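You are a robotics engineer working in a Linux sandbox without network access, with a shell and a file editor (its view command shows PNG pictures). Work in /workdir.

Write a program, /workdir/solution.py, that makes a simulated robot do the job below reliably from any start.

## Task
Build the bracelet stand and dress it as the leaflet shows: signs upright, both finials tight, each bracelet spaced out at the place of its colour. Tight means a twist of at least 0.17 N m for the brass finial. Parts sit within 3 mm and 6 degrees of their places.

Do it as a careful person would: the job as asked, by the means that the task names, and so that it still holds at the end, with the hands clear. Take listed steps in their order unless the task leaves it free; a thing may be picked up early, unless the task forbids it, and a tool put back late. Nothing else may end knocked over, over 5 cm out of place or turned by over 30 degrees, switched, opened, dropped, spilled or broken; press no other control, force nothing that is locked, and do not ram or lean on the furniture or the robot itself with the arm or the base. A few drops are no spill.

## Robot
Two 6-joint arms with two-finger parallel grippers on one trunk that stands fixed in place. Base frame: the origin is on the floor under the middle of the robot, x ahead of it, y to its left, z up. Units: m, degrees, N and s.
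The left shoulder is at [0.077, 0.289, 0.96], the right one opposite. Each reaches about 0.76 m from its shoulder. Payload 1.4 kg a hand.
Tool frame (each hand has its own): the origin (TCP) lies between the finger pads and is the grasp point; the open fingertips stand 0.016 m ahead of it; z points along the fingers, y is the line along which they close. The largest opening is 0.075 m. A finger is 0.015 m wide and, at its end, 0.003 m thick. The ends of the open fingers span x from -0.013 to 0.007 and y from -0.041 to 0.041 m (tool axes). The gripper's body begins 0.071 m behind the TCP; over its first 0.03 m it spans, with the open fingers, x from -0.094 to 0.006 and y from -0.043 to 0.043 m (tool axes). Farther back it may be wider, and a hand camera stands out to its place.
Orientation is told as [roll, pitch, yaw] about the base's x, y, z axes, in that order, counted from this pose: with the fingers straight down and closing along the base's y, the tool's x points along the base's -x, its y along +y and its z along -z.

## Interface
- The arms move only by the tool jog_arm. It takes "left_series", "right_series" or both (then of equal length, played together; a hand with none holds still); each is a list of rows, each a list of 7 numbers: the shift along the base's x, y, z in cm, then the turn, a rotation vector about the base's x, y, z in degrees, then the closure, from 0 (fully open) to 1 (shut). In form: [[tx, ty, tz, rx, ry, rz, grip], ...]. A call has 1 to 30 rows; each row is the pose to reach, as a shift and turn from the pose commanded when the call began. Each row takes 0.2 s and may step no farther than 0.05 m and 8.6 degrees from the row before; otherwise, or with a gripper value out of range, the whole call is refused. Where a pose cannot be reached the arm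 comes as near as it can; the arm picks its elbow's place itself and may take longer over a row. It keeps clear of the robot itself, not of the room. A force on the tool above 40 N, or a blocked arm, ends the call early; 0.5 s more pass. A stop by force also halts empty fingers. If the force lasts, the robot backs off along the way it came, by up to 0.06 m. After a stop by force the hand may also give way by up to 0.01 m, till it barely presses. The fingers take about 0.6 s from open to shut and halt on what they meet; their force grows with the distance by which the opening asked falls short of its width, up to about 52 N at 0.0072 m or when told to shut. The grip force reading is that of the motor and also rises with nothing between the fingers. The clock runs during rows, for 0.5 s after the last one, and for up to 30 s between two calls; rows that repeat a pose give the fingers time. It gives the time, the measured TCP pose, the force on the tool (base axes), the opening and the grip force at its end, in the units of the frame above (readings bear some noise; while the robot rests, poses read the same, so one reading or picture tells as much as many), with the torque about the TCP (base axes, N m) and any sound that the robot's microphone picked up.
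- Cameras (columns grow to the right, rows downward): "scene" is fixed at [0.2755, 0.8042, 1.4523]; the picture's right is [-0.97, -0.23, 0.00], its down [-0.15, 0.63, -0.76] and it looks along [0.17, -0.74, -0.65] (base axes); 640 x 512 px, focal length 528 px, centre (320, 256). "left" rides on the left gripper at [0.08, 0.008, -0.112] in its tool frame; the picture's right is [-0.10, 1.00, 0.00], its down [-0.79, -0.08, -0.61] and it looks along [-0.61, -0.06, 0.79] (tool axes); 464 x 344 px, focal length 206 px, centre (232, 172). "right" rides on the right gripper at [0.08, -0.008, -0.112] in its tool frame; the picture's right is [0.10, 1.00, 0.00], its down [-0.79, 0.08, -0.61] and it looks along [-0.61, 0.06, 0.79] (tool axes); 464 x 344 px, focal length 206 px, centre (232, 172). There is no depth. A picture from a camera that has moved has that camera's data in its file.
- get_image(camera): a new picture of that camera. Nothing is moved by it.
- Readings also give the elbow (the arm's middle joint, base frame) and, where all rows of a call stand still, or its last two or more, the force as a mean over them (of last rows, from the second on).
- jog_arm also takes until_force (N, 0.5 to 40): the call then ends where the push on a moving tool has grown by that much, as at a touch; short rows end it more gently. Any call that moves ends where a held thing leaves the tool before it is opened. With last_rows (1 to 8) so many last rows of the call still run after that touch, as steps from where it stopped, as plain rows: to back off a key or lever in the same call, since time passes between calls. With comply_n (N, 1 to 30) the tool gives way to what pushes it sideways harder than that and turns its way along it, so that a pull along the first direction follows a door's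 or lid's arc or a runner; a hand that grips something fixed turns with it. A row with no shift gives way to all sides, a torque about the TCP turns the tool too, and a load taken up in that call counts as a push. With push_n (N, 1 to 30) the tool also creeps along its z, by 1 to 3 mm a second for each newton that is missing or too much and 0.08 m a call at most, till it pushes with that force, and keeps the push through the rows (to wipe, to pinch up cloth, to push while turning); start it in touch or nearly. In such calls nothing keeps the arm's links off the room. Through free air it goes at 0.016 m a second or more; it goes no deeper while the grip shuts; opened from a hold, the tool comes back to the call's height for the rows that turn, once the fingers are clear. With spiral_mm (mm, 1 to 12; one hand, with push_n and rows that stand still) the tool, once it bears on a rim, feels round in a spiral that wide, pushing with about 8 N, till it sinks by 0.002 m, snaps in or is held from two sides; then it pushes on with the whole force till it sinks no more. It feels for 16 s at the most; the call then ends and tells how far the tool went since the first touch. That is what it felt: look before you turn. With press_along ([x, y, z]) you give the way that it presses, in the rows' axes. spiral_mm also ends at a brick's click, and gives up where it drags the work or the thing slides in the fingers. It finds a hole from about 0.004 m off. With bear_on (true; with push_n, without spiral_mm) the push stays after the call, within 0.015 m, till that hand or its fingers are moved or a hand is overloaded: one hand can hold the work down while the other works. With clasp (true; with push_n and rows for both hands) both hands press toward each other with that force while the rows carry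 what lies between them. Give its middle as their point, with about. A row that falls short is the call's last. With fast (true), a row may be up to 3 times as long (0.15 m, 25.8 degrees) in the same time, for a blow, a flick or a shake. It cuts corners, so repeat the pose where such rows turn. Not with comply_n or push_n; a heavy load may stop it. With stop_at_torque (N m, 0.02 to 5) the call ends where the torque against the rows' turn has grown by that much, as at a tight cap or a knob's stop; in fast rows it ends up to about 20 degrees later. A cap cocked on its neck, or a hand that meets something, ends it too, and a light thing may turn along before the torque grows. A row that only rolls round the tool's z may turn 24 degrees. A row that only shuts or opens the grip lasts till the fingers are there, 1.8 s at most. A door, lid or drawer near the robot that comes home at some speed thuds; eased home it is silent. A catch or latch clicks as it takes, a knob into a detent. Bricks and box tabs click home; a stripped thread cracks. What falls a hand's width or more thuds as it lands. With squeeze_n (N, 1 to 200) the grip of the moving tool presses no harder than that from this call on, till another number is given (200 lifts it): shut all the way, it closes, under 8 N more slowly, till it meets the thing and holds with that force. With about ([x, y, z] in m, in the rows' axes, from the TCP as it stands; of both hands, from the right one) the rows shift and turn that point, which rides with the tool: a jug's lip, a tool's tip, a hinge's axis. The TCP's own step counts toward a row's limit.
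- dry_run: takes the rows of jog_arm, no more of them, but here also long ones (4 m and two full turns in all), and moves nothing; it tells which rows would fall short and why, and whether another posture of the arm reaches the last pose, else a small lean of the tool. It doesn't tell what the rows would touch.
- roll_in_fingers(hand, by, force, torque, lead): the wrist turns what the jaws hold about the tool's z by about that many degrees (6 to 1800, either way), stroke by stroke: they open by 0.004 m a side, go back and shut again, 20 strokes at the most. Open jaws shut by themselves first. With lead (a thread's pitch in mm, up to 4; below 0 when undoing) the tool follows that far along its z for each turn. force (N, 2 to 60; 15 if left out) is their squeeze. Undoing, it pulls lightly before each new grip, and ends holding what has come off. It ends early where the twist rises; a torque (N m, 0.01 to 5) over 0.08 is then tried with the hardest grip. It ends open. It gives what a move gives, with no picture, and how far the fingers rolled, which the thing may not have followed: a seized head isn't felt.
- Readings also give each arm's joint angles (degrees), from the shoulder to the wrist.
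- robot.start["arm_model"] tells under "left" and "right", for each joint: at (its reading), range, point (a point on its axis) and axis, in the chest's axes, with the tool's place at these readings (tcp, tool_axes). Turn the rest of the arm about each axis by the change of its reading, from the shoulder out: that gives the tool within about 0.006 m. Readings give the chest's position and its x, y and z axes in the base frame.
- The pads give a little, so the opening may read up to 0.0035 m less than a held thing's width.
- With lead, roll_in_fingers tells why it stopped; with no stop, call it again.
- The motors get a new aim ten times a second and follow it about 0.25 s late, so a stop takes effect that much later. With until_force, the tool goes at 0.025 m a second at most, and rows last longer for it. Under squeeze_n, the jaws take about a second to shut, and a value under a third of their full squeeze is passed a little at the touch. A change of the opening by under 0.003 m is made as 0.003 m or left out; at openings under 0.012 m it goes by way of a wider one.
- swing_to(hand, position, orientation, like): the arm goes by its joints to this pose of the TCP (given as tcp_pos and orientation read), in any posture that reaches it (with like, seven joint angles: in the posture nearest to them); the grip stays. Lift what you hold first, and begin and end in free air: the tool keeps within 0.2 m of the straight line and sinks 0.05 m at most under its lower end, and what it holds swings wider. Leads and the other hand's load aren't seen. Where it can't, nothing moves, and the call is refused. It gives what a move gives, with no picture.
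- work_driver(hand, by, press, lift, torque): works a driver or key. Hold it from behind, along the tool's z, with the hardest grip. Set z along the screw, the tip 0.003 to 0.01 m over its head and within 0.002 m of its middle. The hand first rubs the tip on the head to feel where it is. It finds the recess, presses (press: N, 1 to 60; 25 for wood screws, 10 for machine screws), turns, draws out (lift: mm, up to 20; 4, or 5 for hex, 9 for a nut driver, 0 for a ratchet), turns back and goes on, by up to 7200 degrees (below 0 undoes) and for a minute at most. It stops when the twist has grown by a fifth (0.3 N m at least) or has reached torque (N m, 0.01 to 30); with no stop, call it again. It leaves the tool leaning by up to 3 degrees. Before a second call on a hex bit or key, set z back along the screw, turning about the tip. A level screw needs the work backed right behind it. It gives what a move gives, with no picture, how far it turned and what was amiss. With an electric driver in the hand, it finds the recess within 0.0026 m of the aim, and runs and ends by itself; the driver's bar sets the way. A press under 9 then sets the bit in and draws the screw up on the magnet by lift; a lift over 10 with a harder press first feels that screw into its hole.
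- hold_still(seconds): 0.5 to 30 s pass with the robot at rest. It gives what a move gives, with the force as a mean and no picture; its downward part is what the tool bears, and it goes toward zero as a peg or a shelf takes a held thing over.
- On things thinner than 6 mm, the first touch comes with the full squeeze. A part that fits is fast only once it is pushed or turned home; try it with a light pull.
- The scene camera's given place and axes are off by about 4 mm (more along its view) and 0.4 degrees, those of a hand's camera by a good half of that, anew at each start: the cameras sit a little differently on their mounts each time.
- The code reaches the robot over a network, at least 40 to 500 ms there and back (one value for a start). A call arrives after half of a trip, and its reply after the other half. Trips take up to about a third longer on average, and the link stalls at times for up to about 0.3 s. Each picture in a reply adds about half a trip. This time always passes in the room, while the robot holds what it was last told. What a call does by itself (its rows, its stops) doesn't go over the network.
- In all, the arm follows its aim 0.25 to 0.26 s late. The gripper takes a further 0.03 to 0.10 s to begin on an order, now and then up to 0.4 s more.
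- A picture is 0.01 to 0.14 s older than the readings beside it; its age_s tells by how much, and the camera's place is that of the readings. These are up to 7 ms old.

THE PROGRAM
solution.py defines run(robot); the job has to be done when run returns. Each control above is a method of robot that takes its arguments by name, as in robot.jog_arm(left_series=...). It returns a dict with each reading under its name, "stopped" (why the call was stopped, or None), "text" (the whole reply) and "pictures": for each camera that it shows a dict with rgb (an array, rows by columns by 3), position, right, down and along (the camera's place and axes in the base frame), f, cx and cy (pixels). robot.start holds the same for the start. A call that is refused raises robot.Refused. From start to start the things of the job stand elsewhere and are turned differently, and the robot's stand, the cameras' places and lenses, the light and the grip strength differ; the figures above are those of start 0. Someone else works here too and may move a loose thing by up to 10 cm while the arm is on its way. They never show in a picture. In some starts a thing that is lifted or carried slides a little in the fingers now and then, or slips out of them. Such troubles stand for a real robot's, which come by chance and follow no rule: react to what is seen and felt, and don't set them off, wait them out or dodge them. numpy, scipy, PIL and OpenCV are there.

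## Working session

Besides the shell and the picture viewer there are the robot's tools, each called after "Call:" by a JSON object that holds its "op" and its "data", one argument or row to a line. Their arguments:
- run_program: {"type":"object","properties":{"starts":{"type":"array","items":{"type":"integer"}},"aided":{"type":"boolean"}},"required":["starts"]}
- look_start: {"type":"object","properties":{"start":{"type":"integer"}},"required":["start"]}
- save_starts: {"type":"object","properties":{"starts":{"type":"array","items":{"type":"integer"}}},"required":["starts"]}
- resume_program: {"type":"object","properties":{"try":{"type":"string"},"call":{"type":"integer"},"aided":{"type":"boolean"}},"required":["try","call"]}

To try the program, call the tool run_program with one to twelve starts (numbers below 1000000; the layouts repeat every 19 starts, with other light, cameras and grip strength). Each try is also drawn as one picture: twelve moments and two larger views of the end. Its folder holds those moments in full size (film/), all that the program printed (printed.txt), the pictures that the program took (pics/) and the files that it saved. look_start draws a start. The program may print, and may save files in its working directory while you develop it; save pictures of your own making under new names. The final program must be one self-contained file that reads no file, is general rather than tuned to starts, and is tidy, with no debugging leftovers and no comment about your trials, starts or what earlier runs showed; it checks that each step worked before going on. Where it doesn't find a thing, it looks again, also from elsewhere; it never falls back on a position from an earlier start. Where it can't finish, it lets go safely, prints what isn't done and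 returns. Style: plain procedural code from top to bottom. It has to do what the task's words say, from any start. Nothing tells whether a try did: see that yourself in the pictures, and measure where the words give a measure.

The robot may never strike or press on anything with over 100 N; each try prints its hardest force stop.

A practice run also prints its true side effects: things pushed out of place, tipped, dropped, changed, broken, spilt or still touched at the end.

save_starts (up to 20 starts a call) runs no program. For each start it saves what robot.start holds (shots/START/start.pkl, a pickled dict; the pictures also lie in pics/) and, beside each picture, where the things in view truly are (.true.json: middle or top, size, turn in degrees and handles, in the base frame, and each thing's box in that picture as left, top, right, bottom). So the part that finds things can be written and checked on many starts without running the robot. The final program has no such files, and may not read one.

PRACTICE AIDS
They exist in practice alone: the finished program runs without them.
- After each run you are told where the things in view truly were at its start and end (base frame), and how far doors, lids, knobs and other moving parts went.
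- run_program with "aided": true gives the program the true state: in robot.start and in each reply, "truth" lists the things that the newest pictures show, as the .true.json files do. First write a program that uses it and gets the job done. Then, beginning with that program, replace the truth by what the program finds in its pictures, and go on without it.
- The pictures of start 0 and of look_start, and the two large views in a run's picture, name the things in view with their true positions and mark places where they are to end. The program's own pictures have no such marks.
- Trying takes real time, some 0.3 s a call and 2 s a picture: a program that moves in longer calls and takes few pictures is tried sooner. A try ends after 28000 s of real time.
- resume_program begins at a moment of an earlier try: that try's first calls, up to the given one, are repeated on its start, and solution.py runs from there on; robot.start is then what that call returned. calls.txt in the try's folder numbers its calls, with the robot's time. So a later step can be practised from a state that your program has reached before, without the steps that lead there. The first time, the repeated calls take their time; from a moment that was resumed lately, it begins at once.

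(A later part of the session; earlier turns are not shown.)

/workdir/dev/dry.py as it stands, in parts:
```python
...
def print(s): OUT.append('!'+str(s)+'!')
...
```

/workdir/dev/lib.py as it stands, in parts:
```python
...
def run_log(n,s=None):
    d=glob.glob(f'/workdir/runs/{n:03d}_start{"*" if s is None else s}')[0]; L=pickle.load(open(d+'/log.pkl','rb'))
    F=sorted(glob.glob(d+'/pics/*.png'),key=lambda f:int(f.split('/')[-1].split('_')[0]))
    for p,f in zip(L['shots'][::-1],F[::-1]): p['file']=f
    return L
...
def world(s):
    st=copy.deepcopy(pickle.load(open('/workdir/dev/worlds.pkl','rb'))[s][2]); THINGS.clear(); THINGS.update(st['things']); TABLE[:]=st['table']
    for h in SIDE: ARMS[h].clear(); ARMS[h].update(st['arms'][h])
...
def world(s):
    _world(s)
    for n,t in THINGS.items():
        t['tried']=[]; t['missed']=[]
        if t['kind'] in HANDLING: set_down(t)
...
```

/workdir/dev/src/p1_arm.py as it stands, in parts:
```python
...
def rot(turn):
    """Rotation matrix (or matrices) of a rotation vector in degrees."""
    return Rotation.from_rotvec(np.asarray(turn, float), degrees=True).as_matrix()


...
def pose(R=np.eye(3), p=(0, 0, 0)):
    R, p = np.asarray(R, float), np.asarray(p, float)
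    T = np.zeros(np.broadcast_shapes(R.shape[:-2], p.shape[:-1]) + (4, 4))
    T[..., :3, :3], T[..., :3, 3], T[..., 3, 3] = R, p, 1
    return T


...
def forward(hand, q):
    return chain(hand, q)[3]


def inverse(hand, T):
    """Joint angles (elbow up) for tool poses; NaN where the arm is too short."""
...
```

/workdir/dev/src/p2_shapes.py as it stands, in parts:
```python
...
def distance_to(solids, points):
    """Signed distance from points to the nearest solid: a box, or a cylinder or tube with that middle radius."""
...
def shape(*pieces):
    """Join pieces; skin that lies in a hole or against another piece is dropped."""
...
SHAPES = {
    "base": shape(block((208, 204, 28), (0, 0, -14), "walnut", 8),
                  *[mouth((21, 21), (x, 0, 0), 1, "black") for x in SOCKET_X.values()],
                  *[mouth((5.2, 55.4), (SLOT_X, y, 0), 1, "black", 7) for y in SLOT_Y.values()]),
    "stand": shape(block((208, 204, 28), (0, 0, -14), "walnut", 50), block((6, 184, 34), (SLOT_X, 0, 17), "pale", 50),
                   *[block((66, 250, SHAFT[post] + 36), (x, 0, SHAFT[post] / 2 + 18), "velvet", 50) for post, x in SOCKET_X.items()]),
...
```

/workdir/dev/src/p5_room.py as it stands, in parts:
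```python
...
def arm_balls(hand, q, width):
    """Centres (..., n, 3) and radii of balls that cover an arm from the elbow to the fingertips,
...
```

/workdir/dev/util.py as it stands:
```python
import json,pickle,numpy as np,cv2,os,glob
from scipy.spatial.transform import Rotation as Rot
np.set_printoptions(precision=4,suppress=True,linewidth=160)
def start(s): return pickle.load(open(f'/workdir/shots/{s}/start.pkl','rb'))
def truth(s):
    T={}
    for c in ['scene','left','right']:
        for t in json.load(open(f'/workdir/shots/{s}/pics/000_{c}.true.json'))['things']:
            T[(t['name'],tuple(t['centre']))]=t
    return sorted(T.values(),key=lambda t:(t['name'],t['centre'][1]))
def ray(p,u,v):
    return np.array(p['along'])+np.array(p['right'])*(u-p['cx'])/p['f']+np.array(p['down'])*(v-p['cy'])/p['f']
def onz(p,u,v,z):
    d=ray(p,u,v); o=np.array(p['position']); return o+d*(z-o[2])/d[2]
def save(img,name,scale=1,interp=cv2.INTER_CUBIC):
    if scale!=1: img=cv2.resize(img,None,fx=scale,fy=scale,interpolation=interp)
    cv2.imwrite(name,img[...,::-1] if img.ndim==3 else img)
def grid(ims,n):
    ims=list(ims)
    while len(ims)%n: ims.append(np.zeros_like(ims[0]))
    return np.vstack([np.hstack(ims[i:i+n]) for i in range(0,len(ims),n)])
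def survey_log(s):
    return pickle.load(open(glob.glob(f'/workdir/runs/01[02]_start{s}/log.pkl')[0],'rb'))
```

```bash
cd /workdir/runs; cut -c1-190 057_start18/dbg.txt | head -70; echo ......; tail -25 057_start18/dbg.txt | cut -c1-190
```

```text
@ 0 step black sign call 4 shot 0 cpu 1
@ 1 face call 4 shot 0 cpu 1
  slide [0.4 0.1 75.5] [0.465 0.030 0.000] {}
  base [-0.5 -6.2 0.3] 0.38
  at [-0.5 0.3 5.9 -0.2 -0.0 0.0] left 0.0635 51 51
  width 0 0.0635
base: its wall isn't between the fingers
@ 2 face call 12 shot 1 cpu 2
  slide [0.4 0.1 75.8] [0.465 0.030 0.000] {}
  base [-0.022 -0.300 0.053] 0.4
  at [1.3 -0.5 6.1 0.0 -0.3 0.2] left 0.0635 51 51
  width 0 0.0635
base: its wall isn't between the fingers
@ 3 face call 18 shot 2 cpu 3
  slide [0.4 0.1 75.8] [0.465 0.030 0.000] {}
  base [0.377 0.257 -0.062] 0.36
  at [-0.7 -0.4 5.7 0.4 0.2 -0.1] left 0.0635 51 51
  width 0 0.0635
base: its wall isn't between the fingers
@ 4 face call 24 shot 3 cpu 4
  slide [0.4 0.1 75.8] [0.465 0.030 0.000] {}
  base [-0.052 0.192 0.089] 0.38
  at [0.8 -0.3 6.3 -0.1 -0.0 0.1] left 0.0635 51 51
  width 0 0.0635
base: its wall isn't between the fingers
@ 5 face call 30 shot 4 cpu 4
  slide [0.4 0.1 75.9] [0.465 0.030 0.000] {}
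  base [-0.115 -0.891 -0.249] 0.35
  at [0.4 0.4 5.6 0.2 0.1 -0.0] left 0.0635 51 51
  width 0 0.0635
base: its wall isn't between the fingers
@ 6 face call 36 shot 5 cpu 5
  slide [0.4 0.1 75.6] [0.465 0.030 0.000] {}
  base [0.7 1.4 0.1] 0.47
  at [-0.5 -0.2 5.9 0.0 -0.1 -0.1] left 0.0275 46 51
  width 0 0.0275
base: its wall isn't between the fingers
@ 7 face call 42 shot 6 cpu 6
  slide [0.4 0.1 75.8] [0.465 0.030 0.000] {}
  base [0.330 -0.325 0.112] 0.38
  at [-0.6 0.3 6.1 0.1 0.1 0.1] left 0.0635 51 51
  width 0 0.0635
base: its wall isn't between the fingers
@ 8 face call 48 shot 7 cpu 7
  slide [0.4 0.1 75.9] [0.465 0.030 0.000] {}
  base [-0.877 -0.610 -0.195] 0.35
  at [-0.6 -0.4 5.7 0.2 -0.1 -0.1] left 0.0635 51 51
  width 0 0.0635
base: its wall isn't between the fingers
@ 9 face call 54 shot 8 cpu 8
  slide [0.4 0.1 75.7] [0.465 0.030 0.000] {}
  base [1.1 0.6 -0.0] 0.49
  at [0.9 -1.3 5.9 -0.4 -0.3 -0.1] left 0.0275 46 51
  width 0 0.0275
base: its wall isn't between the fingers
@ 10 face call 60 shot 9 cpu 9
  slide [0.4 0.1 75.7] [0.465 0.030 0.000] {}
  base [-0.7 -1.2 0.1] 0.39
  at [0.2 1.1 6.3 -0.0 -0.2 0.1] left 0.0635 51 51
  width 0 0.0635
base: its wall isn't between the fingers
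@ 11 face call 66 shot 10 cpu 10
  slide [0.4 0.1 75.7] [0.465 0.030 0.000] {}
  base [0.2 1.2 -0.1] 0.25
base: it isn't where it was
  stayed base [-0.6 1.6 0.1 0.0 0.0 0.0] 0.3083
@ 12 face call 80 shot 14 cpu 11
  slide [0.4 0.1 75.8] [0.465 0.030 0.000] {}
  base [-0.214 -0.959 -0.064] 0.36
  at [0.3 0.3 6.0 0.1 0.1 0.2] left 0.0635 51 51
......
  base [0.278 0.661 0.103] 0.35
base: it isn't where it was
  stayed base [-0.3 0.1 -0.1 -0.0 0.1 0.1] 0.2271
     fits upright 0.87
  candidate base 0.8923 upright [0.465 0.038 0.754] -> 0.8741 upright [0.465 0.038 0.754]
  FOUND base upright [0.465 0.038 0.754] axes x [0.246 0.969 -0.000] z [-0.002 0.000 1.000] TRUE off [-7.0 -1.9 0.2] yaw -14.0 tilt 0
@ 19 face call 152 shot 33 cpu 21
  slide [0.5 0.0 75.8] [0.465 0.030 0.000] {'purple bracelet': 0}
  base [-0.2 1.5 -0.1] 0.83
  at [0.4 -0.8 -1.8 0.0 0.1 -0.1] left 0.0275 32 35
  width 0.0273 0.0275
  lag [2.4 -0.5 -0.1 -0.1 0.0 1.8]
  lag [2.9 -1.9 -0.6 0.1 0.1 1.7]
  lag [2.7 -1.5 -0.8 0.1 -0.0 2.0]
  base [-0.4 -4.1 2.1] 0.56
@ 20 face call 166 shot 35 cpu 22
  slide [0.5 0.0 6.5] [0.465 0.020 0.000] {'purple bracelet': 2}
  base [-2.6 1.6 0.2] 0.77
  at [-0.7 -0.2 -2.7 0.0 0.2 0.1] left 0.0635 5 5
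  width 0.0635 0.0635
  lag [0.1 2.8 -0.2 -0.3 0.1 1.9]
  base [0.8 3.4 1.0] 0.76
the base didn't slide into place
Not done: black sign, red sign, cream sign, tall post, short post, collar, collar, bar, bar, finial, finial, yellow bracelet, teal bracelet, purple bracelet, orange bracelet, white bracelet,
END calls 179 cpu 23
```

```bash
cd /workdir/runs; sed -n '/step white/,$p' 057_start4/dbg.txt | cut -c1-190 | head -120
```

```text
@ 37 step white bracelet call 670 shot 108 cpu 65
  take white bracelet ('right', 10) [0.384 -0.139 0.750] tool z [-0.024 0.500 -0.866]
  seen [-0.1 -0.0 -0.1 0.0 -0.0 -0.0] 0.6114
  seen [-0.1 -0.5 -0.2 0.0 -0.0 -0.0] 0.6648
  at [-0.3 -0.6 -0.4 0.1 0.4 -0.1]
  width 0.0664 0.065
  hold [-0.1 -0.1 -2.1 0.0 7.6 -0.1] 0.2994 0.1763 0.0664
@ 38 hover white bracelet call 683 shot 111 cpu 67
  hold [-0.0 -0.0 0.0 -0.0 -0.0 0.0] 0.5654 0.5654 0.0664
  base [0.5 -0.5 0.9 0.2 0.0 0.1] 0.9184 46
  mate [0.1 -0.2 1.1 0.3 0.0 -0.3] 0.4387
  mouth [-0.0 7.1 -0.7 -0.0 0.3 -0.1]
  hold [-0.0 -0.0 0.0 0.0 -0.0 0.0] 0.1533 0.1533 0.0664
  base [0.1 -0.0 0.1 0.0 0.0 -0.1] 0.7619 18
  mate [1.4 -0.1 0.4 0.1 -0.0 -0.3] 0.4588
  hung [8.8 -3.0 3.5 0.9 -1.9 -0.7] 0
  hold [-0.0 -0.0 0.0 -0.0 -0.0 -0.0] 0.1162 0.1162 0.0664
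  base [0.4 -0.1 0.3 0.0 -0.0 -0.1] 0.8571 18
  mate [0.9 -0.2 0.4 -0.2 -0.0 -0.0] 0.4912
  hung [7.0 -0.8 1.9 0.7 -1.8 -1.1] 2.01
  base [-0.0 0.2 0.2 0.0 -0.0 0.0] 0.625 5
  mate [-0.0 -0.2 0.3 -0.3 -0.0 -0.1] 0.4901
  CHECK white bracelet [1.7 0.1 0.2] 0.198 0.3911
  TRUE white bracelet [-97.2 1.4 -84.7] yaw -1 tilt 20
  take white bracelet ('right', 4) [0.441 0.002 0.918] tool z [0.257 0.168 -0.952]
  seen [0.5 1.7 0.1 0.0 -0.0 -0.4] 0.2074
  seen [0.4 0.5 0.0 -0.0 -0.0 1.3] 0.06282
@ 39 step white bracelet call 701 shot 117 cpu 69
  stayed white bracelet [1.4 -0.0 0.0 0.0 -0.0 0.1] 0.1143
     fits leaning 0.53 leaning 0.50 leaning 0.50 lying 0.37
  candidate white bracelet 0.4543 lying [0.328 0.044 0.778] -> 0.3713 lying [0.331 0.047 0.778]
     fits leaning 0.53 leaning 0.29 upright 0.27 leaning 0.23
  candidate white bracelet 0.4178 upright [0.378 0.096 0.797] -> 0.1071 leaning [0.371 0.096 0.803]
     fits leaning 0.40 leaning 0.31 upright 0.30 leaning 0.26
  candidate white bracelet 0.4156 upright [0.311 0.028 0.802] -> 0.2624 upright [0.315 0.045 0.802]
     fits lying 0.32 lying 0.32 leaning 0.32 leaning 0.31
  candidate white bracelet 0.3224 lying [0.216 0.092 0.750] -> 0.3223 lying [0.216 0.078 0.750]
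     fits leaning 0.32 lying 0.30 leaning 0.30 lying 0.29
  candidate white bracelet 0.3093 lying [0.216 0.120 0.750] -> 0.3022 lying [0.217 0.096 0.750]
     fits leaning 0.42 leaning 0.30 leaning 0.29 upright 0.29
  candidate white bracelet 0.3074 lying [0.216 0.145 0.750] -> 0.2875 upright [0.200 0.155 0.774]
     fits leaning 0.34 leaning 0.33 leaning 0.32 lying 0.31
  candidate white bracelet 0.3 leaning [0.196 0.032 0.760] -> 0.3127 lying [0.217 0.026 0.750]
     fits leaning 0.33 leaning 0.31 lying 0.31 lying 0.31
  candidate white bracelet 0.3 leaning [0.232 -0.004 0.760] -> 0.3063 lying [0.214 0.013 0.750]
  FOUND white bracelet lying [0.331 0.047 0.778] axes x [-0.000 -0.000 -1.000] z [0.968 0.251 -0.000] TRUE off [12.3 -44.1 55.0] yaw 88.0 tilt 20
white bracelet: the white bracelet is out of reach
@ 40 step white bracelet call 794 shot 158 cpu 110
     fits leaning 0.43 leaning 0.41 upright 0.32 leaning 0.27
  candidate white bracelet 0.4153 upright [0.382 0.020 0.802] -> 0.4281 leaning [0.384 -0.004 0.810]
     fits leaning 0.43 leaning 0.40 leaning 0.39 upright 0.33
  candidate white bracelet 0.325 upright [0.383 0.046 0.801] -> 0.05289 upright [0.381 0.047 0.807]
     fits leaning 0.38 leaning 0.37 lying 0.33 leaning 0.33
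  candidate white bracelet 0.3182 lying [0.221 0.041 0.750] -> 0.3318 lying [0.219 0.041 0.750]
     fits leaning 0.33 leaning 0.31 leaning 0.31 lying 0.30
  candidate white bracelet 0.329 upright [0.199 0.096 0.770] -> 0.2994 lying [0.216 0.088 0.750]
     fits leaning 0.30 leaning 0.29 leaning 0.29 lying 0.26
  candidate white bracelet 0.3162 lying [0.214 0.165 0.750] -> 0.2631 lying [0.215 0.142 0.750]
     fits leaning 0.32 leaning 0.32 lying 0.30 lying 0.30
  candidate white bracelet 0.3004 upright [0.222 0.126 0.772] -> 0.3046 lying [0.212 0.112 0.750]
     fits leaning 0.34 leaning 0.34 leaning 0.33 lying 0.32
  candidate white bracelet 0.3 leaning [0.196 0.056 0.760] -> 0.3207 lying [0.213 0.053 0.750]
     fits leaning 0.34 leaning 0.33 leaning 0.33 lying 0.31
  candidate white bracelet 0.3 leaning [0.212 0.008 0.760] -> 0.3095 lying [0.213 0.018 0.750]
     fits leaning 0.33 leaning 0.32 leaning 0.32 upright 0.27
  candidate white bracelet 0.3 leaning [0.212 0.184 0.760] -> 0.2701 upright [0.198 0.177 0.775]
  FOUND white bracelet leaning [0.384 -0.004 0.810] axes x [0.855 -0.288 0.431] z [-0.481 -0.129 0.867] TRUE off [-40.9 7.2 23.2] yaw 88.0 tilt 20
white bracelet: the white bracelet is out of reach
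@ 41 step white bracelet call 885 shot 198 cpu 161
     fits leaning 0.42 leaning 0.42 leaning 0.39 lying 0.27
  candidate white bracelet 0.2915 lying [0.334 0.095 0.778] -> 0.05348 lying [0.330 0.093 0.778]
     fits leaning 0.29 leaning 0.29 leaning 0.28 upright 0.26
  candidate white bracelet 0.264 upright [0.266 -0.002 0.802] -> -0.206 upright [0.270 -0.006 0.801]
     fits leaning 0.34 leaning 0.30 leaning 0.29 upright 0.27
  candidate white bracelet 0.2444 upright [0.268 0.052 0.801] -> -0.05295 leaning [0.278 0.032 0.801]
     fits leaning 0.31 leaning 0.25 leaning 0.25 upright 0.24
  candidate white bracelet 0.285 upright [0.506 0.703 0.776] -> 0.2142 upright [0.488 0.706 0.774]
     fits leaning 0.29 leaning 0.26 upright 0.26 leaning 0.25
  candidate white bracelet 0.2756 upright [0.527 0.704 0.774] -> 0.16 lying [0.542 0.704 0.750]
     fits leaning 0.27 lying 0.27 leaning 0.27 leaning 0.26
  candidate white bracelet 0.2721 lying [0.215 0.057 0.750] -> 0.2713 lying [0.216 0.072 0.750]
     fits leaning 0.34 leaning 0.33 leaning 0.30 lying 0.28
  candidate white bracelet 0.3 leaning [0.196 0.088 0.760] -> 0.2803 lying [0.216 0.079 0.750]
     fits leaning 0.35 leaning 0.29 leaning 0.27 lying 0.24
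  candidate white bracelet 0.3 leaning [0.196 0.156 0.760] -> 0.2367 lying [0.216 0.146 0.750]
     fits leaning 0.33 leaning 0.33 leaning 0.28 lying 0.28
  candidate white bracelet 0.3 leaning [0.196 0.032 0.760] -> 0.2774 lying [0.216 0.043 0.750]
the white bracelet is nowhere to be seen
Not done: white bracelet, red bracelet, blue bracelet, green bracelet
END calls 979 cpu 187
```

```bash
cd /workdir/dev; export OMP_NUM_THREADS=1 OPENBLAS_NUM_THREADS=1; cat sh1.py; rm -f /tmp/o.png; python sh1.py 057:4 "range(110,118)" 2>&1 | tail; cd ../runs; grep -hE "^  base \[[^ ]+ [^ ]+ [^ ]+\] " 05[57]_start*/dbg.txt | awk '{print $NF}' | sort -n | tr '\n' ' '
```

```text
from lib import *
L=run_log(*map(int,sys.argv[1].split(':'))); ims=[]
idx=eval(sys.argv[2]) if len(sys.argv)>2 else range(len(L['shots']))
size=float(sys.argv[3]) if len(sys.argv)>3 else .06
for i in idx:
    p=L['shots'][i]; v=shot_view(p); h=p['cam']; T=v['eye']@inv(camera_on(h))
    items=[(t['kind'],T@p['hold'] if t['state']=='held' else t['pose']) for n,t in p['things'].items() if n not in('trunk','leaflet') and (t['state']=='held' or gap(t['pose'],T)[0]<.2)]
    im=np.ascontiguousarray(zoom(v,items if len(sys.argv)<5 else [],put(T,[[0,0,.02]])[0],size,330)); cv2.putText(im,str(i),(3,14),0,.5,(255,0,0)); ims.append(im)
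save(grid(ims,4),'/tmp/o.png')
0.09 0.25 0.26 0.35 0.35 0.35 0.36 0.36 0.36 0.38 0.38 0.38 0.38 0.39 0.39 0.4 0.47 0.47 0.49 0.56 0.59 0.62 0.64 0.68 0.69 0.7 0.71 0.71 0.71 0.72 0.72 0.73 0.73 0.74 0.74 0.74 0.75 0.75 0.75 0.75 0.76 0.76 0.76 0.76 0.76 0.76 0.76 0.76 0.77 0.77 0.77 0.77 0.77 0.77 0.77 0.77 0.77 0.77 0.78 0.78 0.78 0.78 0.78 0.78 0.78 0.79 0.79 0.79 0.79 0.79 0.8 0.8 0.8 0.8 0.8 0.8 0.8 0.81 0.81 0.81 0.81 0.82 0.82 0.82 0.82 0.82 0.82 0.82 0.83 0.83 0.83 0.83 0.83 0.84 0.84 0.84 0.84 0.85 0.86 
```

View /tmp/o.png

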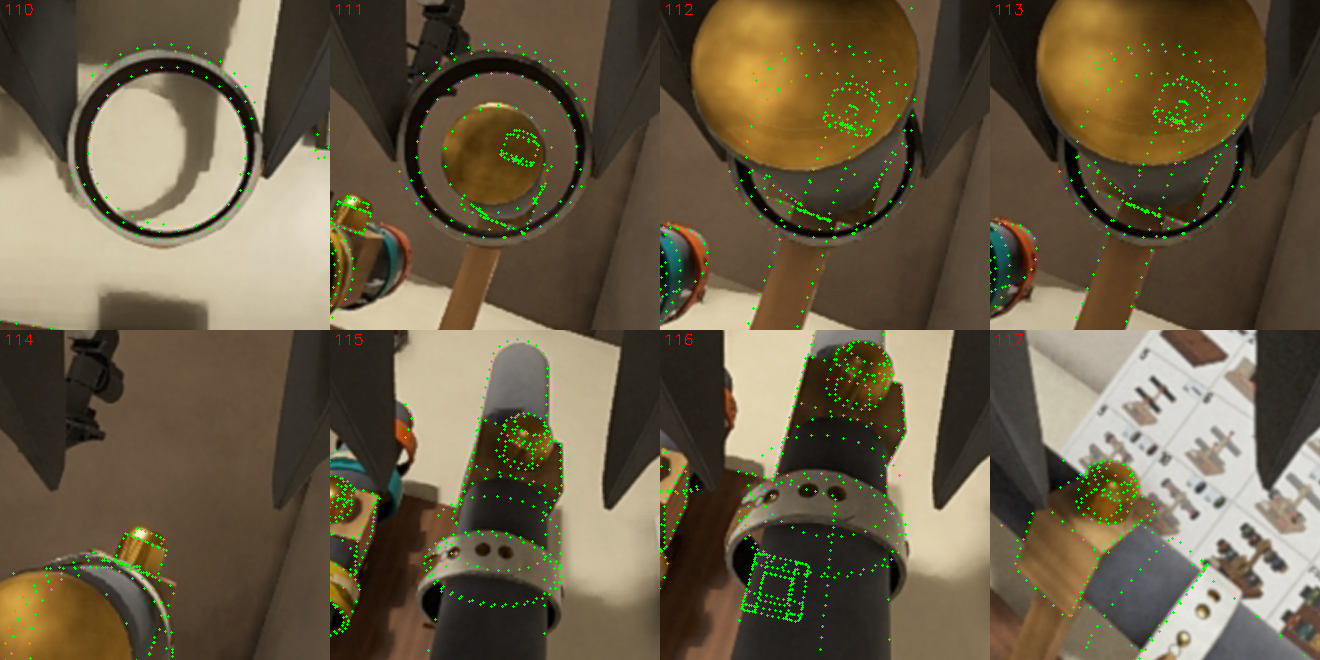

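```bash
cd /workdir/runs; for s in 0 6 7 10 11 15 16 8; do echo "== $s"; grep -vE "^  (seen|at|width|hold|base|mate|hung|mouth|CHECK|TRUE|ways|catch|sunk|lag|down|slide|take|   ..|   turn|tighten|pull)|^@|^ +\.\.|fits" 057_start$s/dbg.txt | cut -c1-170; done
```

```text
== 0
  park collar 1 left 4 upright [0.397 0.500]
bar: the right arm was stopped: stopped in row 7 (right hand): the held thing left the tool; the commanded pose is now the measured one
  LOST bar 1 [0.506 -0.206 0.841]
  candidate bar 1 0.664 lying [0.534 -0.240 0.763] -> 0.6926 lying [0.534 -0.239 0.763]
  FOUND bar 1 lying [0.534 -0.239 0.763] axes x [0.167 0.986 -0.000] z [0.986 -0.167 -0.000] TRUE off [-0.514 0.484 -0.005] yaw 80.0 tilt 90
  park bar 1 right 96 None [0.447 -0.600]
  candidate bar 1 0.7003 upright [0.432 -0.578 0.763] -> 0.7135 upright [0.432 -0.578 0.763]
  FOUND bar 1 upright [0.432 -0.578 0.763] axes x [0.784 0.620 -0.001] z [0.001 -0.000 1.000] TRUE off [0.2 1.1 -0.0] yaw 38.0 tilt 0
  stayed finial 1 [0.1 -0.3 0.0 -0.0 0.0 -0.0] -0.2264
  candidate finial 1 0.7098 upright [0.497 -0.376 0.750] -> 0.7207 upright [0.497 -0.376 0.750]
  FOUND finial 1 upright [0.497 -0.376 0.750] axes x [0.938 -0.345 0.000] z [-0.000 -0.000 1.000]
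  park finial 1 right 0 upright [0.497 -0.275]
  park teal bracelet left 12 lying [0.497 0.375]
  park blue bracelet right 24 lying [0.447 -0.175]
The stand is built and dressed.
END calls 1023 cpu 113
== 6
  park bar 2 right 2 upright [0.432 -0.300]
  stayed bar 2 [0.4 0.3 -0.0 0.0 -0.0 -0.1] -0.09762
  candidate bar 2 0.6558 upright [0.479 -0.248 0.763] -> 0.6662 upright [0.480 -0.248 0.762]
  FOUND bar 2 upright [0.480 -0.248 0.762] axes x [0.058 0.998 -0.002] z [-0.000 0.002 1.000] TRUE off [-0.886 0.674 0.629] yaw -94.0 tilt 0
  park purple bracelet right 11 lying [0.407 -0.475]
  push tray 2 right [0.365 -0.133] [0.003 -0.035 -0.000] [0.000 0.259 -0.966]
  tray [0.0 -1.3 0.0 -0.0 -0.0 -0.2]
  park collar 2 left 7 upright [0.382 0.600]
  park teal bracelet left 9 lying [0.307 0.550]
  park finial 2 right 0 upright [0.532 -0.375]
finial: the left arm was stopped: stopped in row 11 (left hand): the held thing left the tool; the commanded pose is now the measured one
The stand is built and dressed.
END calls 933 cpu 108
== 7
  park purple bracelet left 12 lying [0.401 0.525]
  park teal bracelet left 11 lying [0.501 0.350]
base: its wall isn't between the fingers
  park purple bracelet left 9 upright [0.426 0.475]
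The stand is built and dressed.
END calls 902 cpu 104
== 10
  park teal bracelet left 9 upright [0.528 0.375]
  park bar 2 right 26 upright [0.403 -0.550]
  park yellow bracelet left 9 upright [0.428 0.350]
  park white bracelet right 11 lying [0.478 -0.425]
The stand is built and dressed.
END calls 904 cpu 93
== 11
  park purple bracelet right 11 lying [0.387 -0.400]
  park bar 2 right 5 upright [0.587 -0.400]
  park finial 1 right 0 upright [0.537 -0.325]
  stayed finial 2 [0.3 0.0 0.0 0.0 0.0 0.0] -0.2298
  candidate finial 2 0.6847 upright [0.701 -0.257 0.750] -> 0.6964 upright [0.700 -0.257 0.750]
  FOUND finial 2 upright [0.700 -0.257 0.750] axes x [1.000 0.015 0.000] z [-0.000 -0.000 1.000]
finial: the left arm was stopped: stopped in row 7 (left hand): the held thing left the tool; the commanded pose is now the measured one
  park orange bracelet right 11 lying [0.437 -0.175]
The stand is built and dressed.
END calls 894 cpu 103
== 15
cream sign: the right arm was stopped: ["row 6 (row 6: the arm would meet the robot's body; short by 0.007 m and 1.0 degrees)"]
  park finial 2 right 0 upright [0.526 -0.300]
  park teal bracelet left 23 lying [0.401 0.400]
The stand is built and dressed.
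END calls 815 cpu 90
== 16
  park purple bracelet right 12 lying [0.433 -0.500]
bar: out of the right arm's reach
  park bar 2 left 49 upright [0.558 0.175]
  park yellow bracelet left 9 upright [0.483 0.225]
The stand is built and dressed.
END calls 892 cpu 92
== 8
  park purple bracelet right 11 lying [0.374 -0.500]
cream sign: the right arm was stopped: ["row 3 (row 3: the arm would meet the robot's body; short by 0.008 m and 1.0 degrees)"]
cream sign: the right arm was stopped: ["row 3 (row 3: the arm would meet the robot's body; short by 0.01 m and 1.0 degrees)"]
cream sign: the right arm was stopped: ["row 3 (row 3: the arm would meet the robot's body; short by 0.011 m and 2.0 degrees)"]
cream sign: the right arm was stopped: ["row 3 (row 3: the arm would meet the robot's body; short by 0.007 m and 1.0 degrees)"]
cream sign: the right arm was stopped: ["row 3 (row 3: the arm would meet the robot's body; short by 0.007 m and 1.0 degrees)"]
cream sign: the right arm was stopped: ["row 3 (row 3: the arm would meet the robot's body; short by 0.009 m and 1.0 degrees)"]
  park cream sign right 0 None [0.399 -0.400]
  candidate cream sign 0.6464 lying [0.400 -0.401 0.742] -> 0.6669 lying [0.400 -0.401 0.742]
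  FOUND cream sign lying [0.400 -0.401 0.742] axes x [0.001 0.000 -1.000] z [-0.636 -0.771 -0.001] TRUE off [-1.1 0.6 0.1] yaw 140.0 tilt 90
  park cream sign right 33 lying [0.499 -0.425]
  park cream sign right 34 lying [0.524 -0.425]
  park collar 2 left 0 None [0.399 0.525]
  candidate collar 2 0.6635 upright [0.398 0.525 0.745] -> 0.6118 upright [0.398 0.525 0.745]
  FOUND collar 2 upright [0.398 0.525 0.745] axes x [0.966 -0.259 -0.000] z [0.000 0.000 1.000] TRUE off [-2.9 -0.2 -1.0] yaw 74.0 tilt 0
  park green bracelet left 28 lying [0.449 0.275]
The stand is built and dressed.
END calls 1106 cpu 117
```

```bash
cd /workdir/runs; grep -h "hung" 057_start*/dbg.txt | awk '{gsub(/[\[\]]/,""); if ($2>3||$2<-3||$4>-4) print}' | head -30; echo; for s in 0 4 6 7 10 11 15 16 8; do echo "$s: takes $(grep -c '^  take' 057_start$s/dbg.txt) hovers $(grep -c hover 057_start$s/dbg.txt) hung $(grep -c hung 057_start$s/dbg.txt)"; done; grep -h "   turn" 057_start0/dbg.txt | awk '{print $2, $NF}' | tr '\n' ';'
```

```text
  hung -3.4 -1.0 -7.8 -0.6 0.2 -0.3 5.069
  hung 8.8 -3.0 3.5 0.9 -1.9 -0.7 0
  hung 7.0 -0.8 1.9 0.7 -1.8 -1.1 2.01
  hung 4.3 1.8 -5.1 -0.5 -0.5 0.5 1.564
  hung 1.5 3.4 -3.6 -0.6 0.5 0.7 0
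  hung 0.3 3.0 -3.5 -0.9 1.1 0.8 2.382
  hung 1.6 1.3 -1.4 -1.7 1.3 1.2 4.506
  hung 2.7 0.7 -0.6 -1.6 1.4 1.4 5.441

0: takes 32 hovers 23 hung 23
4: takes 21 hovers 19 hung 12
6: takes 26 hovers 24 hung 19
7: takes 27 hovers 21 hung 26
10: takes 29 hovers 20 hung 25
11: takes 25 hovers 23 hung 12
15: takes 23 hovers 21 hung 19
16: takes 26 hovers 22 hung 21
8: takes 30 hovers 28 hung 29
0.4167 0.04;0.8333 0.1;1.25 0.06;1.667 0.05;2.083 0.09;2.5 0.03;2.917 0.08;3.333 0.08;3.75 0.09;4.167 0.12;4.583 0.05;4.722 0.1;4.861 0.12;5 0.09;5.139 0.08;5.278 0.07;5.417 0.09;5.556 0.07;5.694 0.1;5.833 0.1;5.972 0.06;6.111 0.27;6.25 0.33;6.389 0.35;0.2778 0.06;0.5556 0.12;0.8333 0.07;1.111 0.03;1.389 0.07;1.667 0.03;1.944 0.12;2.222 0.1;2.5 0.08;2.778 0;3.056 0.06;3.333 0.09;3.611 0.04;3.889 0.06;4.167 0.08;4.444 0.05;4.722 0.1;4.861 0.09;5 0.09;5.139 0.07;5.278 0.05;5.417 0.05;5.556 0.05;5.694 0.06;5.833 0.03;5.972 0.07;6.111 0.19;6.25 0.33;6.389 0.45;
```

```bash
cd /workdir/dev; export OMP_NUM_THREADS=1 OPENBLAS_NUM_THREADS=1; grep -n -B8 -A1 "would meet" ../runs/057_start8/dbg.txt | head -40 | cut -c1-150; cat > t8.py <<'EOF'
from lib import *
np.set_printoptions(precision=1,suppress=True,linewidth=200)
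for s in (8,15):
    L=run_log(57,s); world(s)
    for i,c in enumerate(L['calls']):
        if c[0]=='jog_arm' and any('out of reach' in k for k in c[2]):
            h='right'; T0=forward(h,c[4][h]); rows=np.array(c[3]); T=pose(rot(rows[:,3:6])@T0[:3,:3],T0[:3,3]+rows[:,:3]/100); q=inverse(h,T)
            ce,r,rk=arm_balls(h,q,.054); g=distance_to(SHAPES["guard"]["solids"], rk.reshape(-1,3)).reshape(rk.shape[:-1])-r[:-7]
            ga=distance_to(SHAPES["guard"]["solids"], ce.reshape(-1,3)).reshape(ce.shape[:-1])-r
            print(s,i,[c[2][k][:8] for k in c[2] if 'out of reach' in k],'guard',g.min(-1)*1000,g.argmin(-1)[-1],'wrist',ga[:,-7:].min(0)*1000,'q',q[-1],'tcp',T[-1,:3,3]*1000,'z',T[-1,:3,2]*100,'x',T[-1,:3,0]*100)
EOF
python t8.py
```

```text
80-  hold [-0.0 -0.0 -0.0 0.0 0.0 0.0] 0.7022 0.7022 0.0525
81-  base [0.4 1.0 -0.2 -0.0 0.0 0.0] 0.9404 148
82-  ways [1.1 1.5 inf inf]
83-  catch [1.000 1.000] [-1.1 -2.4 2.3]
84-     .. [-0.7 -2.7 -6.5] [-8.1 14.0 -0.2]
85-     .. [-0.4 -0.2 -6.6] [-8.3 14.3 0.1]
86-     .. [0.0 1.4 -8.6] [-8.0 0.3 -0.4]
87-     .. [-0.5 0.3 -14.6] [-0.143 0.234 0.013]
88:cream sign: the right arm was stopped: ["row 3 (row 3: the arm would meet the robot's body; short by 0.008 m and 1.0 degrees)"]
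89-@ 8 hover cream sign call 123 shot 22 cpu 14
90-  hold [-0.0 -0.0 -0.0 -0.0 0.0 0.0] 0.6669 0.6669 0.0525
91-  base [0.6 0.7 -0.1 -0.1 0.0 -0.1] 0.9211 149
92-  ways [1.1 1.5 inf inf]
93-  catch [1.000 -1.000] [-1.4 1.3 1.9]
94-     .. [-0.7 0.9 -5.5] [7.9 14.2 -0.2]
95-     .. [1.7 -0.8 -6.2] [7.8 13.8 -0.2]
96-     .. [2.6 -0.8 -5.9] [7.9 -0.3 -0.2]
97-     .. [-0.0 -0.1 -13.5] [-0.052 0.315 -0.537]
98:cream sign: the right arm was stopped: ["row 3 (row 3: the arm would meet the robot's body; short by 0.01 m and 1.0 degrees)"]
99-@ 9 hover cream sign call 134 shot 23 cpu 14
100-  hold [-0.0 -0.0 -0.0 -0.0 0.0 -0.0] 0.668 0.668 0.0525
101-  base [0.6 0.4 -0.2 0.0 0.0 -0.1] 0.947 148
102-  ways [1.1 1.5 inf inf]
103-  catch [1.000 1.000] [-1.1 -3.7 2.0]
104-     .. [-0.8 -2.9 -6.4] [-8.1 13.9 -0.3]
105-     .. [-0.1 -0.6 -6.5] [-8.3 14.2 0.4]
106-     .. [0.1 2.0 -7.2] [-7.7 -0.0 -0.3]
107-     .. [-0.3 0.3 -14.8] [0.188 0.115 0.152]
108:cream sign: the right arm was stopped: ["row 3 (row 3: the arm would meet the robot's body; short by 0.011 m and 2.0 degrees)"]
109-@ 10 hover cream sign call 145 shot 24 cpu 14
110-  hold [0.1 -0.1 0.2 0.0 0.0 0.0] 0.6563 0.6282 0.0525
111-  base [0.5 1.1 -0.4 0.0 0.0 0.0] 0.9079 149
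112-  ways [1.1 1.4 inf inf]
113-  catch [1.000 -1.000] [-0.7 0.9 2.6]
114-     .. [-1.0 0.5 -5.3] [7.6 13.9 -0.3]
115-     .. [1.5 -1.2 -7.0] [8.0 13.9 -0.1]
116-     .. [2.6 -1.1 -6.6] [7.7 -0.4 -0.2]
117-     .. [-0.5 -0.1 -13.7] [-0.266 0.341 -0.243]
118:cream sign: the right arm was stopped: ["row 3 (row 3: the arm would meet the robot's body; short by 0.007 m and 1.0 degrees)"]
119-@ 11 hover cream sign call 156 shot 25 cpu 14
8 118 ['row 3 (r'] guard [  0.7  -2.7 -10.7 -12.7 -12.7 -12.7 -12.7 -12.7   2.6] 182 wrist [118.1 121.8 227.  196.2 173.8 156.2 140.1] q [ 60.4  43.7  87.5  43.5 105.9  61.3] tcp [278.7  67.7 789.4] z [ 28.2  -5.8 -95.8] x [-95.9   2.1 -28.4]
8 129 ['row 3 (r'] guard [  1.6  -2.2 -10.4 -12.5 -12.5 -12.5 -12.5 -12.5   2.7] 182 wrist [115.1 119.7 227.  196.  173.3 155.2 138.4] q [ 60.3  43.7  87.4  43.6 105.9  61.3] tcp [279.   67.5 789.4] z [ 28.2  -5.9 -95.8] x [-95.9   2.2 -28.4]
8 140 ['row 3 (r'] guard [  0.1  -3.  -10.9 -12.8 -12.8 -12.8 -12.8 -12.8   2.6] 182 wrist [115.2 119.8 227.3 196.2 173.4 155.3 138.4] q [ 60.3  43.6  87.6  43.5 105.9  61.3] tcp [279.1  67.3 789.4] z [ 28.2  -5.8 -95.8] x [-95.9   2.3 -28.4]
8 151 ['row 3 (r'] guard [  1.5  -2.3 -10.5 -12.5 -12.5 -12.5 -12.5 -12.5   2.6] 182 wrist [118.3 122.  227.1 196.3 173.9 156.3 140.2] q [ 60.4  43.7  87.5  43.4 105.9  61.3] tcp [279.   67.8 789.4] z [ 28.2  -5.7 -95.8] x [-95.9   2.1 -28.4]
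8 162 ['row 3 (r'] guard [  0.1  -2.9 -10.6 -12.6 -12.6 -12.6 -12.6 -12.6   2.7] 182 wrist [118.8 122.4 227.2 196.4 174.1 156.6 140.6] q [ 60.3  43.6  87.5  43.4 105.9  61.3] tcp [279.4  67.4 789.5] z [ 28.3  -5.8 -95.8] x [-95.9   2.2 -28.4]
8 173 ['row 3 (r'] guard [  3.5  -0.5  -8.8 -10.9 -10.9 -10.9 -10.9 -10.9   2.8] 182 wrist [115.1 119.7 227.3 196.3 173.5 155.3 138.4] q [ 60.4  43.6  87.6  43.4 105.9  61.3] tcp [278.8  67.7 789.6] z [ 28.2  -5.7 -95.8] x [-95.9   2.  -28.4]
15 82 ['row 6 (r'] guard [17.4  3.3  1.6 -0.2 -3.2 -6.1 -6.1 -6.1 11.7] 182 wrist [ 99.  118.8 200.5 179.5 165.4 154.3 141.9] q [ 66.8  51.2  69.   58.9 115.   64.4] tcp [269.6 102.6 812.6] z [ 39.5 -15.2 -90.6] x [-91.9  -7.  -38.9]
```

```bash
cd /workdir/runs; grep -n -B6 -A12 "wall isn't" 057_start7/dbg.txt | cut -c1-150; grep -n -B12 -A6 "out of the right" 057_start16/dbg.txt | cut -c1-150; grep -n "SAG" ../dev/src/*.py ../dev/hooks.py | cut -c1-200
```

```text
79-  hold [-0.2 -0.1 -0.4 0.1 -0.3 -0.0] 0.5656 0.5494 0.0646
80-  hold [0.0 -0.0 -0.0 -0.0 0.0 -0.0] 0.6786 0.6786 0.0646
81-  down [-1.7 0.0 -0.5 0.0 0.2 0.1]
82-  base [1.1 -1.4 -0.1] 0.85
83-  at [-1.1 -2.9 6.6 -0.5 -0.2 -0.1] right 0.0635 22 22
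84-  width 0.003 0.0635
85:base: its wall isn't between the fingers
86-@ 8 face call 112 shot 24 cpu 19
87-  slide [0.5 -0.0 -2.2] [0.370 -0.010 0.000] {}
88-  base [-0.3 1.8 0.1] 0.83
89-  at [1.0 -0.4 -1.5 0.1 -0.1 0.0] right 0.0635 23 23
90-  width 0.0634 0.0635
91-  lag [3.1 -2.1 -0.4 0.4 -0.0 -0.2]
92-  lag [3.9 -1.4 -0.1 0.5 -0.3 -0.2]
93-  base [4.9 -0.8 -0.4] 0.76
94-  take tall post ('left', 5) [0.512 0.254 0.746] tool z [0.341 -0.008 -0.940]
95-  seen [-0.3 -1.3 0.0 -0.0 0.0 0.1] 0.6537
96-  seen [-0.6 0.6 0.0 0.0 -0.0 -0.6] 0.6482
97-  at [-0.4 0.0 -0.5 -0.1 -0.2 -0.0]
186-     .. [0.5 -3.6 -12.0] [-0.977 0.478 -0.251]
187-  sunk [-1.7 -1.3 8.7 -0.4 0.6 0.0]
188-  base [1.2 -0.4 0.7 0.0 0.1 0.1] 0.72 72
189-  mate [0.9 -0.8 0.7 0.1 0.1 0.0] 0.501
190-  CHECK collar 1 [0.589 -0.127 0.309] 89.91 0.6267
191-  TRUE collar [-0.0 -1.0 -0.5] yaw 0 tilt 0
192-@ 18 step bar call 226 shot 45 cpu 18
193-  take bar 1 ('right', 6) [0.587 -0.379 0.763] tool z [0.033 -0.499 -0.866]
194-  seen [8.0 -2.5 0.7 0.0 0.0 0.1] 0.5985
195-  seen [0.9 0.6 0.2 0.1 0.0 -0.8] 0.6019
196-  at [-3.3 1.7 -10.1 0.1 1.2 0.2]
197-  width 0.0458 0.046
198:bar: out of the right arm's reach
199-@ 19 step bar call 235 shot 47 cpu 20
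200-@ 20 hover bar call 238 shot 47 cpu 20
201-  hold [0.3 -0.0 0.5 -0.1 0.2 0.1] 0.4543 0.3803 0.0458
202-  base [1.4 -0.3 0.2 -0.0 -0.0 0.0] 0.8333 15
203-  mate [1.3 -0.2 0.2 -0.0 -0.0 0.0] 0
204-  ways [0.2 0.2 0.2 0.2]
../dev/src/p8_plan.py:181:SAG = 0.0073 * UP
../dev/src/pb_fit.py:125:        carry(robot, hand, moved(goal, -bias * along - SAG - 0.001 * UP), 0.004)
../dev/src/pd_job.py:87:            return let_go(robot, hand, moved(P, -SAG * (step["family"] == "bracelet")), back, spare_for(step), "placed")
../dev/src/pd_job.py:95:    if not (found := stations(name, THINGS[name]["pose"], grasps_of(name, True), SAG, 0.01, built())):
../dev/src/pd_job.py:98:    if take(robot, name, key, found[key], SAG):
../dev/src/pd_job.py:101:        let_go(robot, key[0], moved(P, -SAG), found[key][2], 0.01, "placed")
../dev/src/pd_job.py:106:    return (inv(THINGS["base"]["pose"] @ step["place"]) @ T)[:3, 3] + SAG * (step["family"] == "bracelet")
../dev/hooks.py:51:    key={'bar':'velvet'}.get(step['family'],step['family']); want=step['place'][:3,3]-SAG*(key=='bracelet')+UP*({'short post':.063,'tall post':.106}.get(step['part'],0))
```

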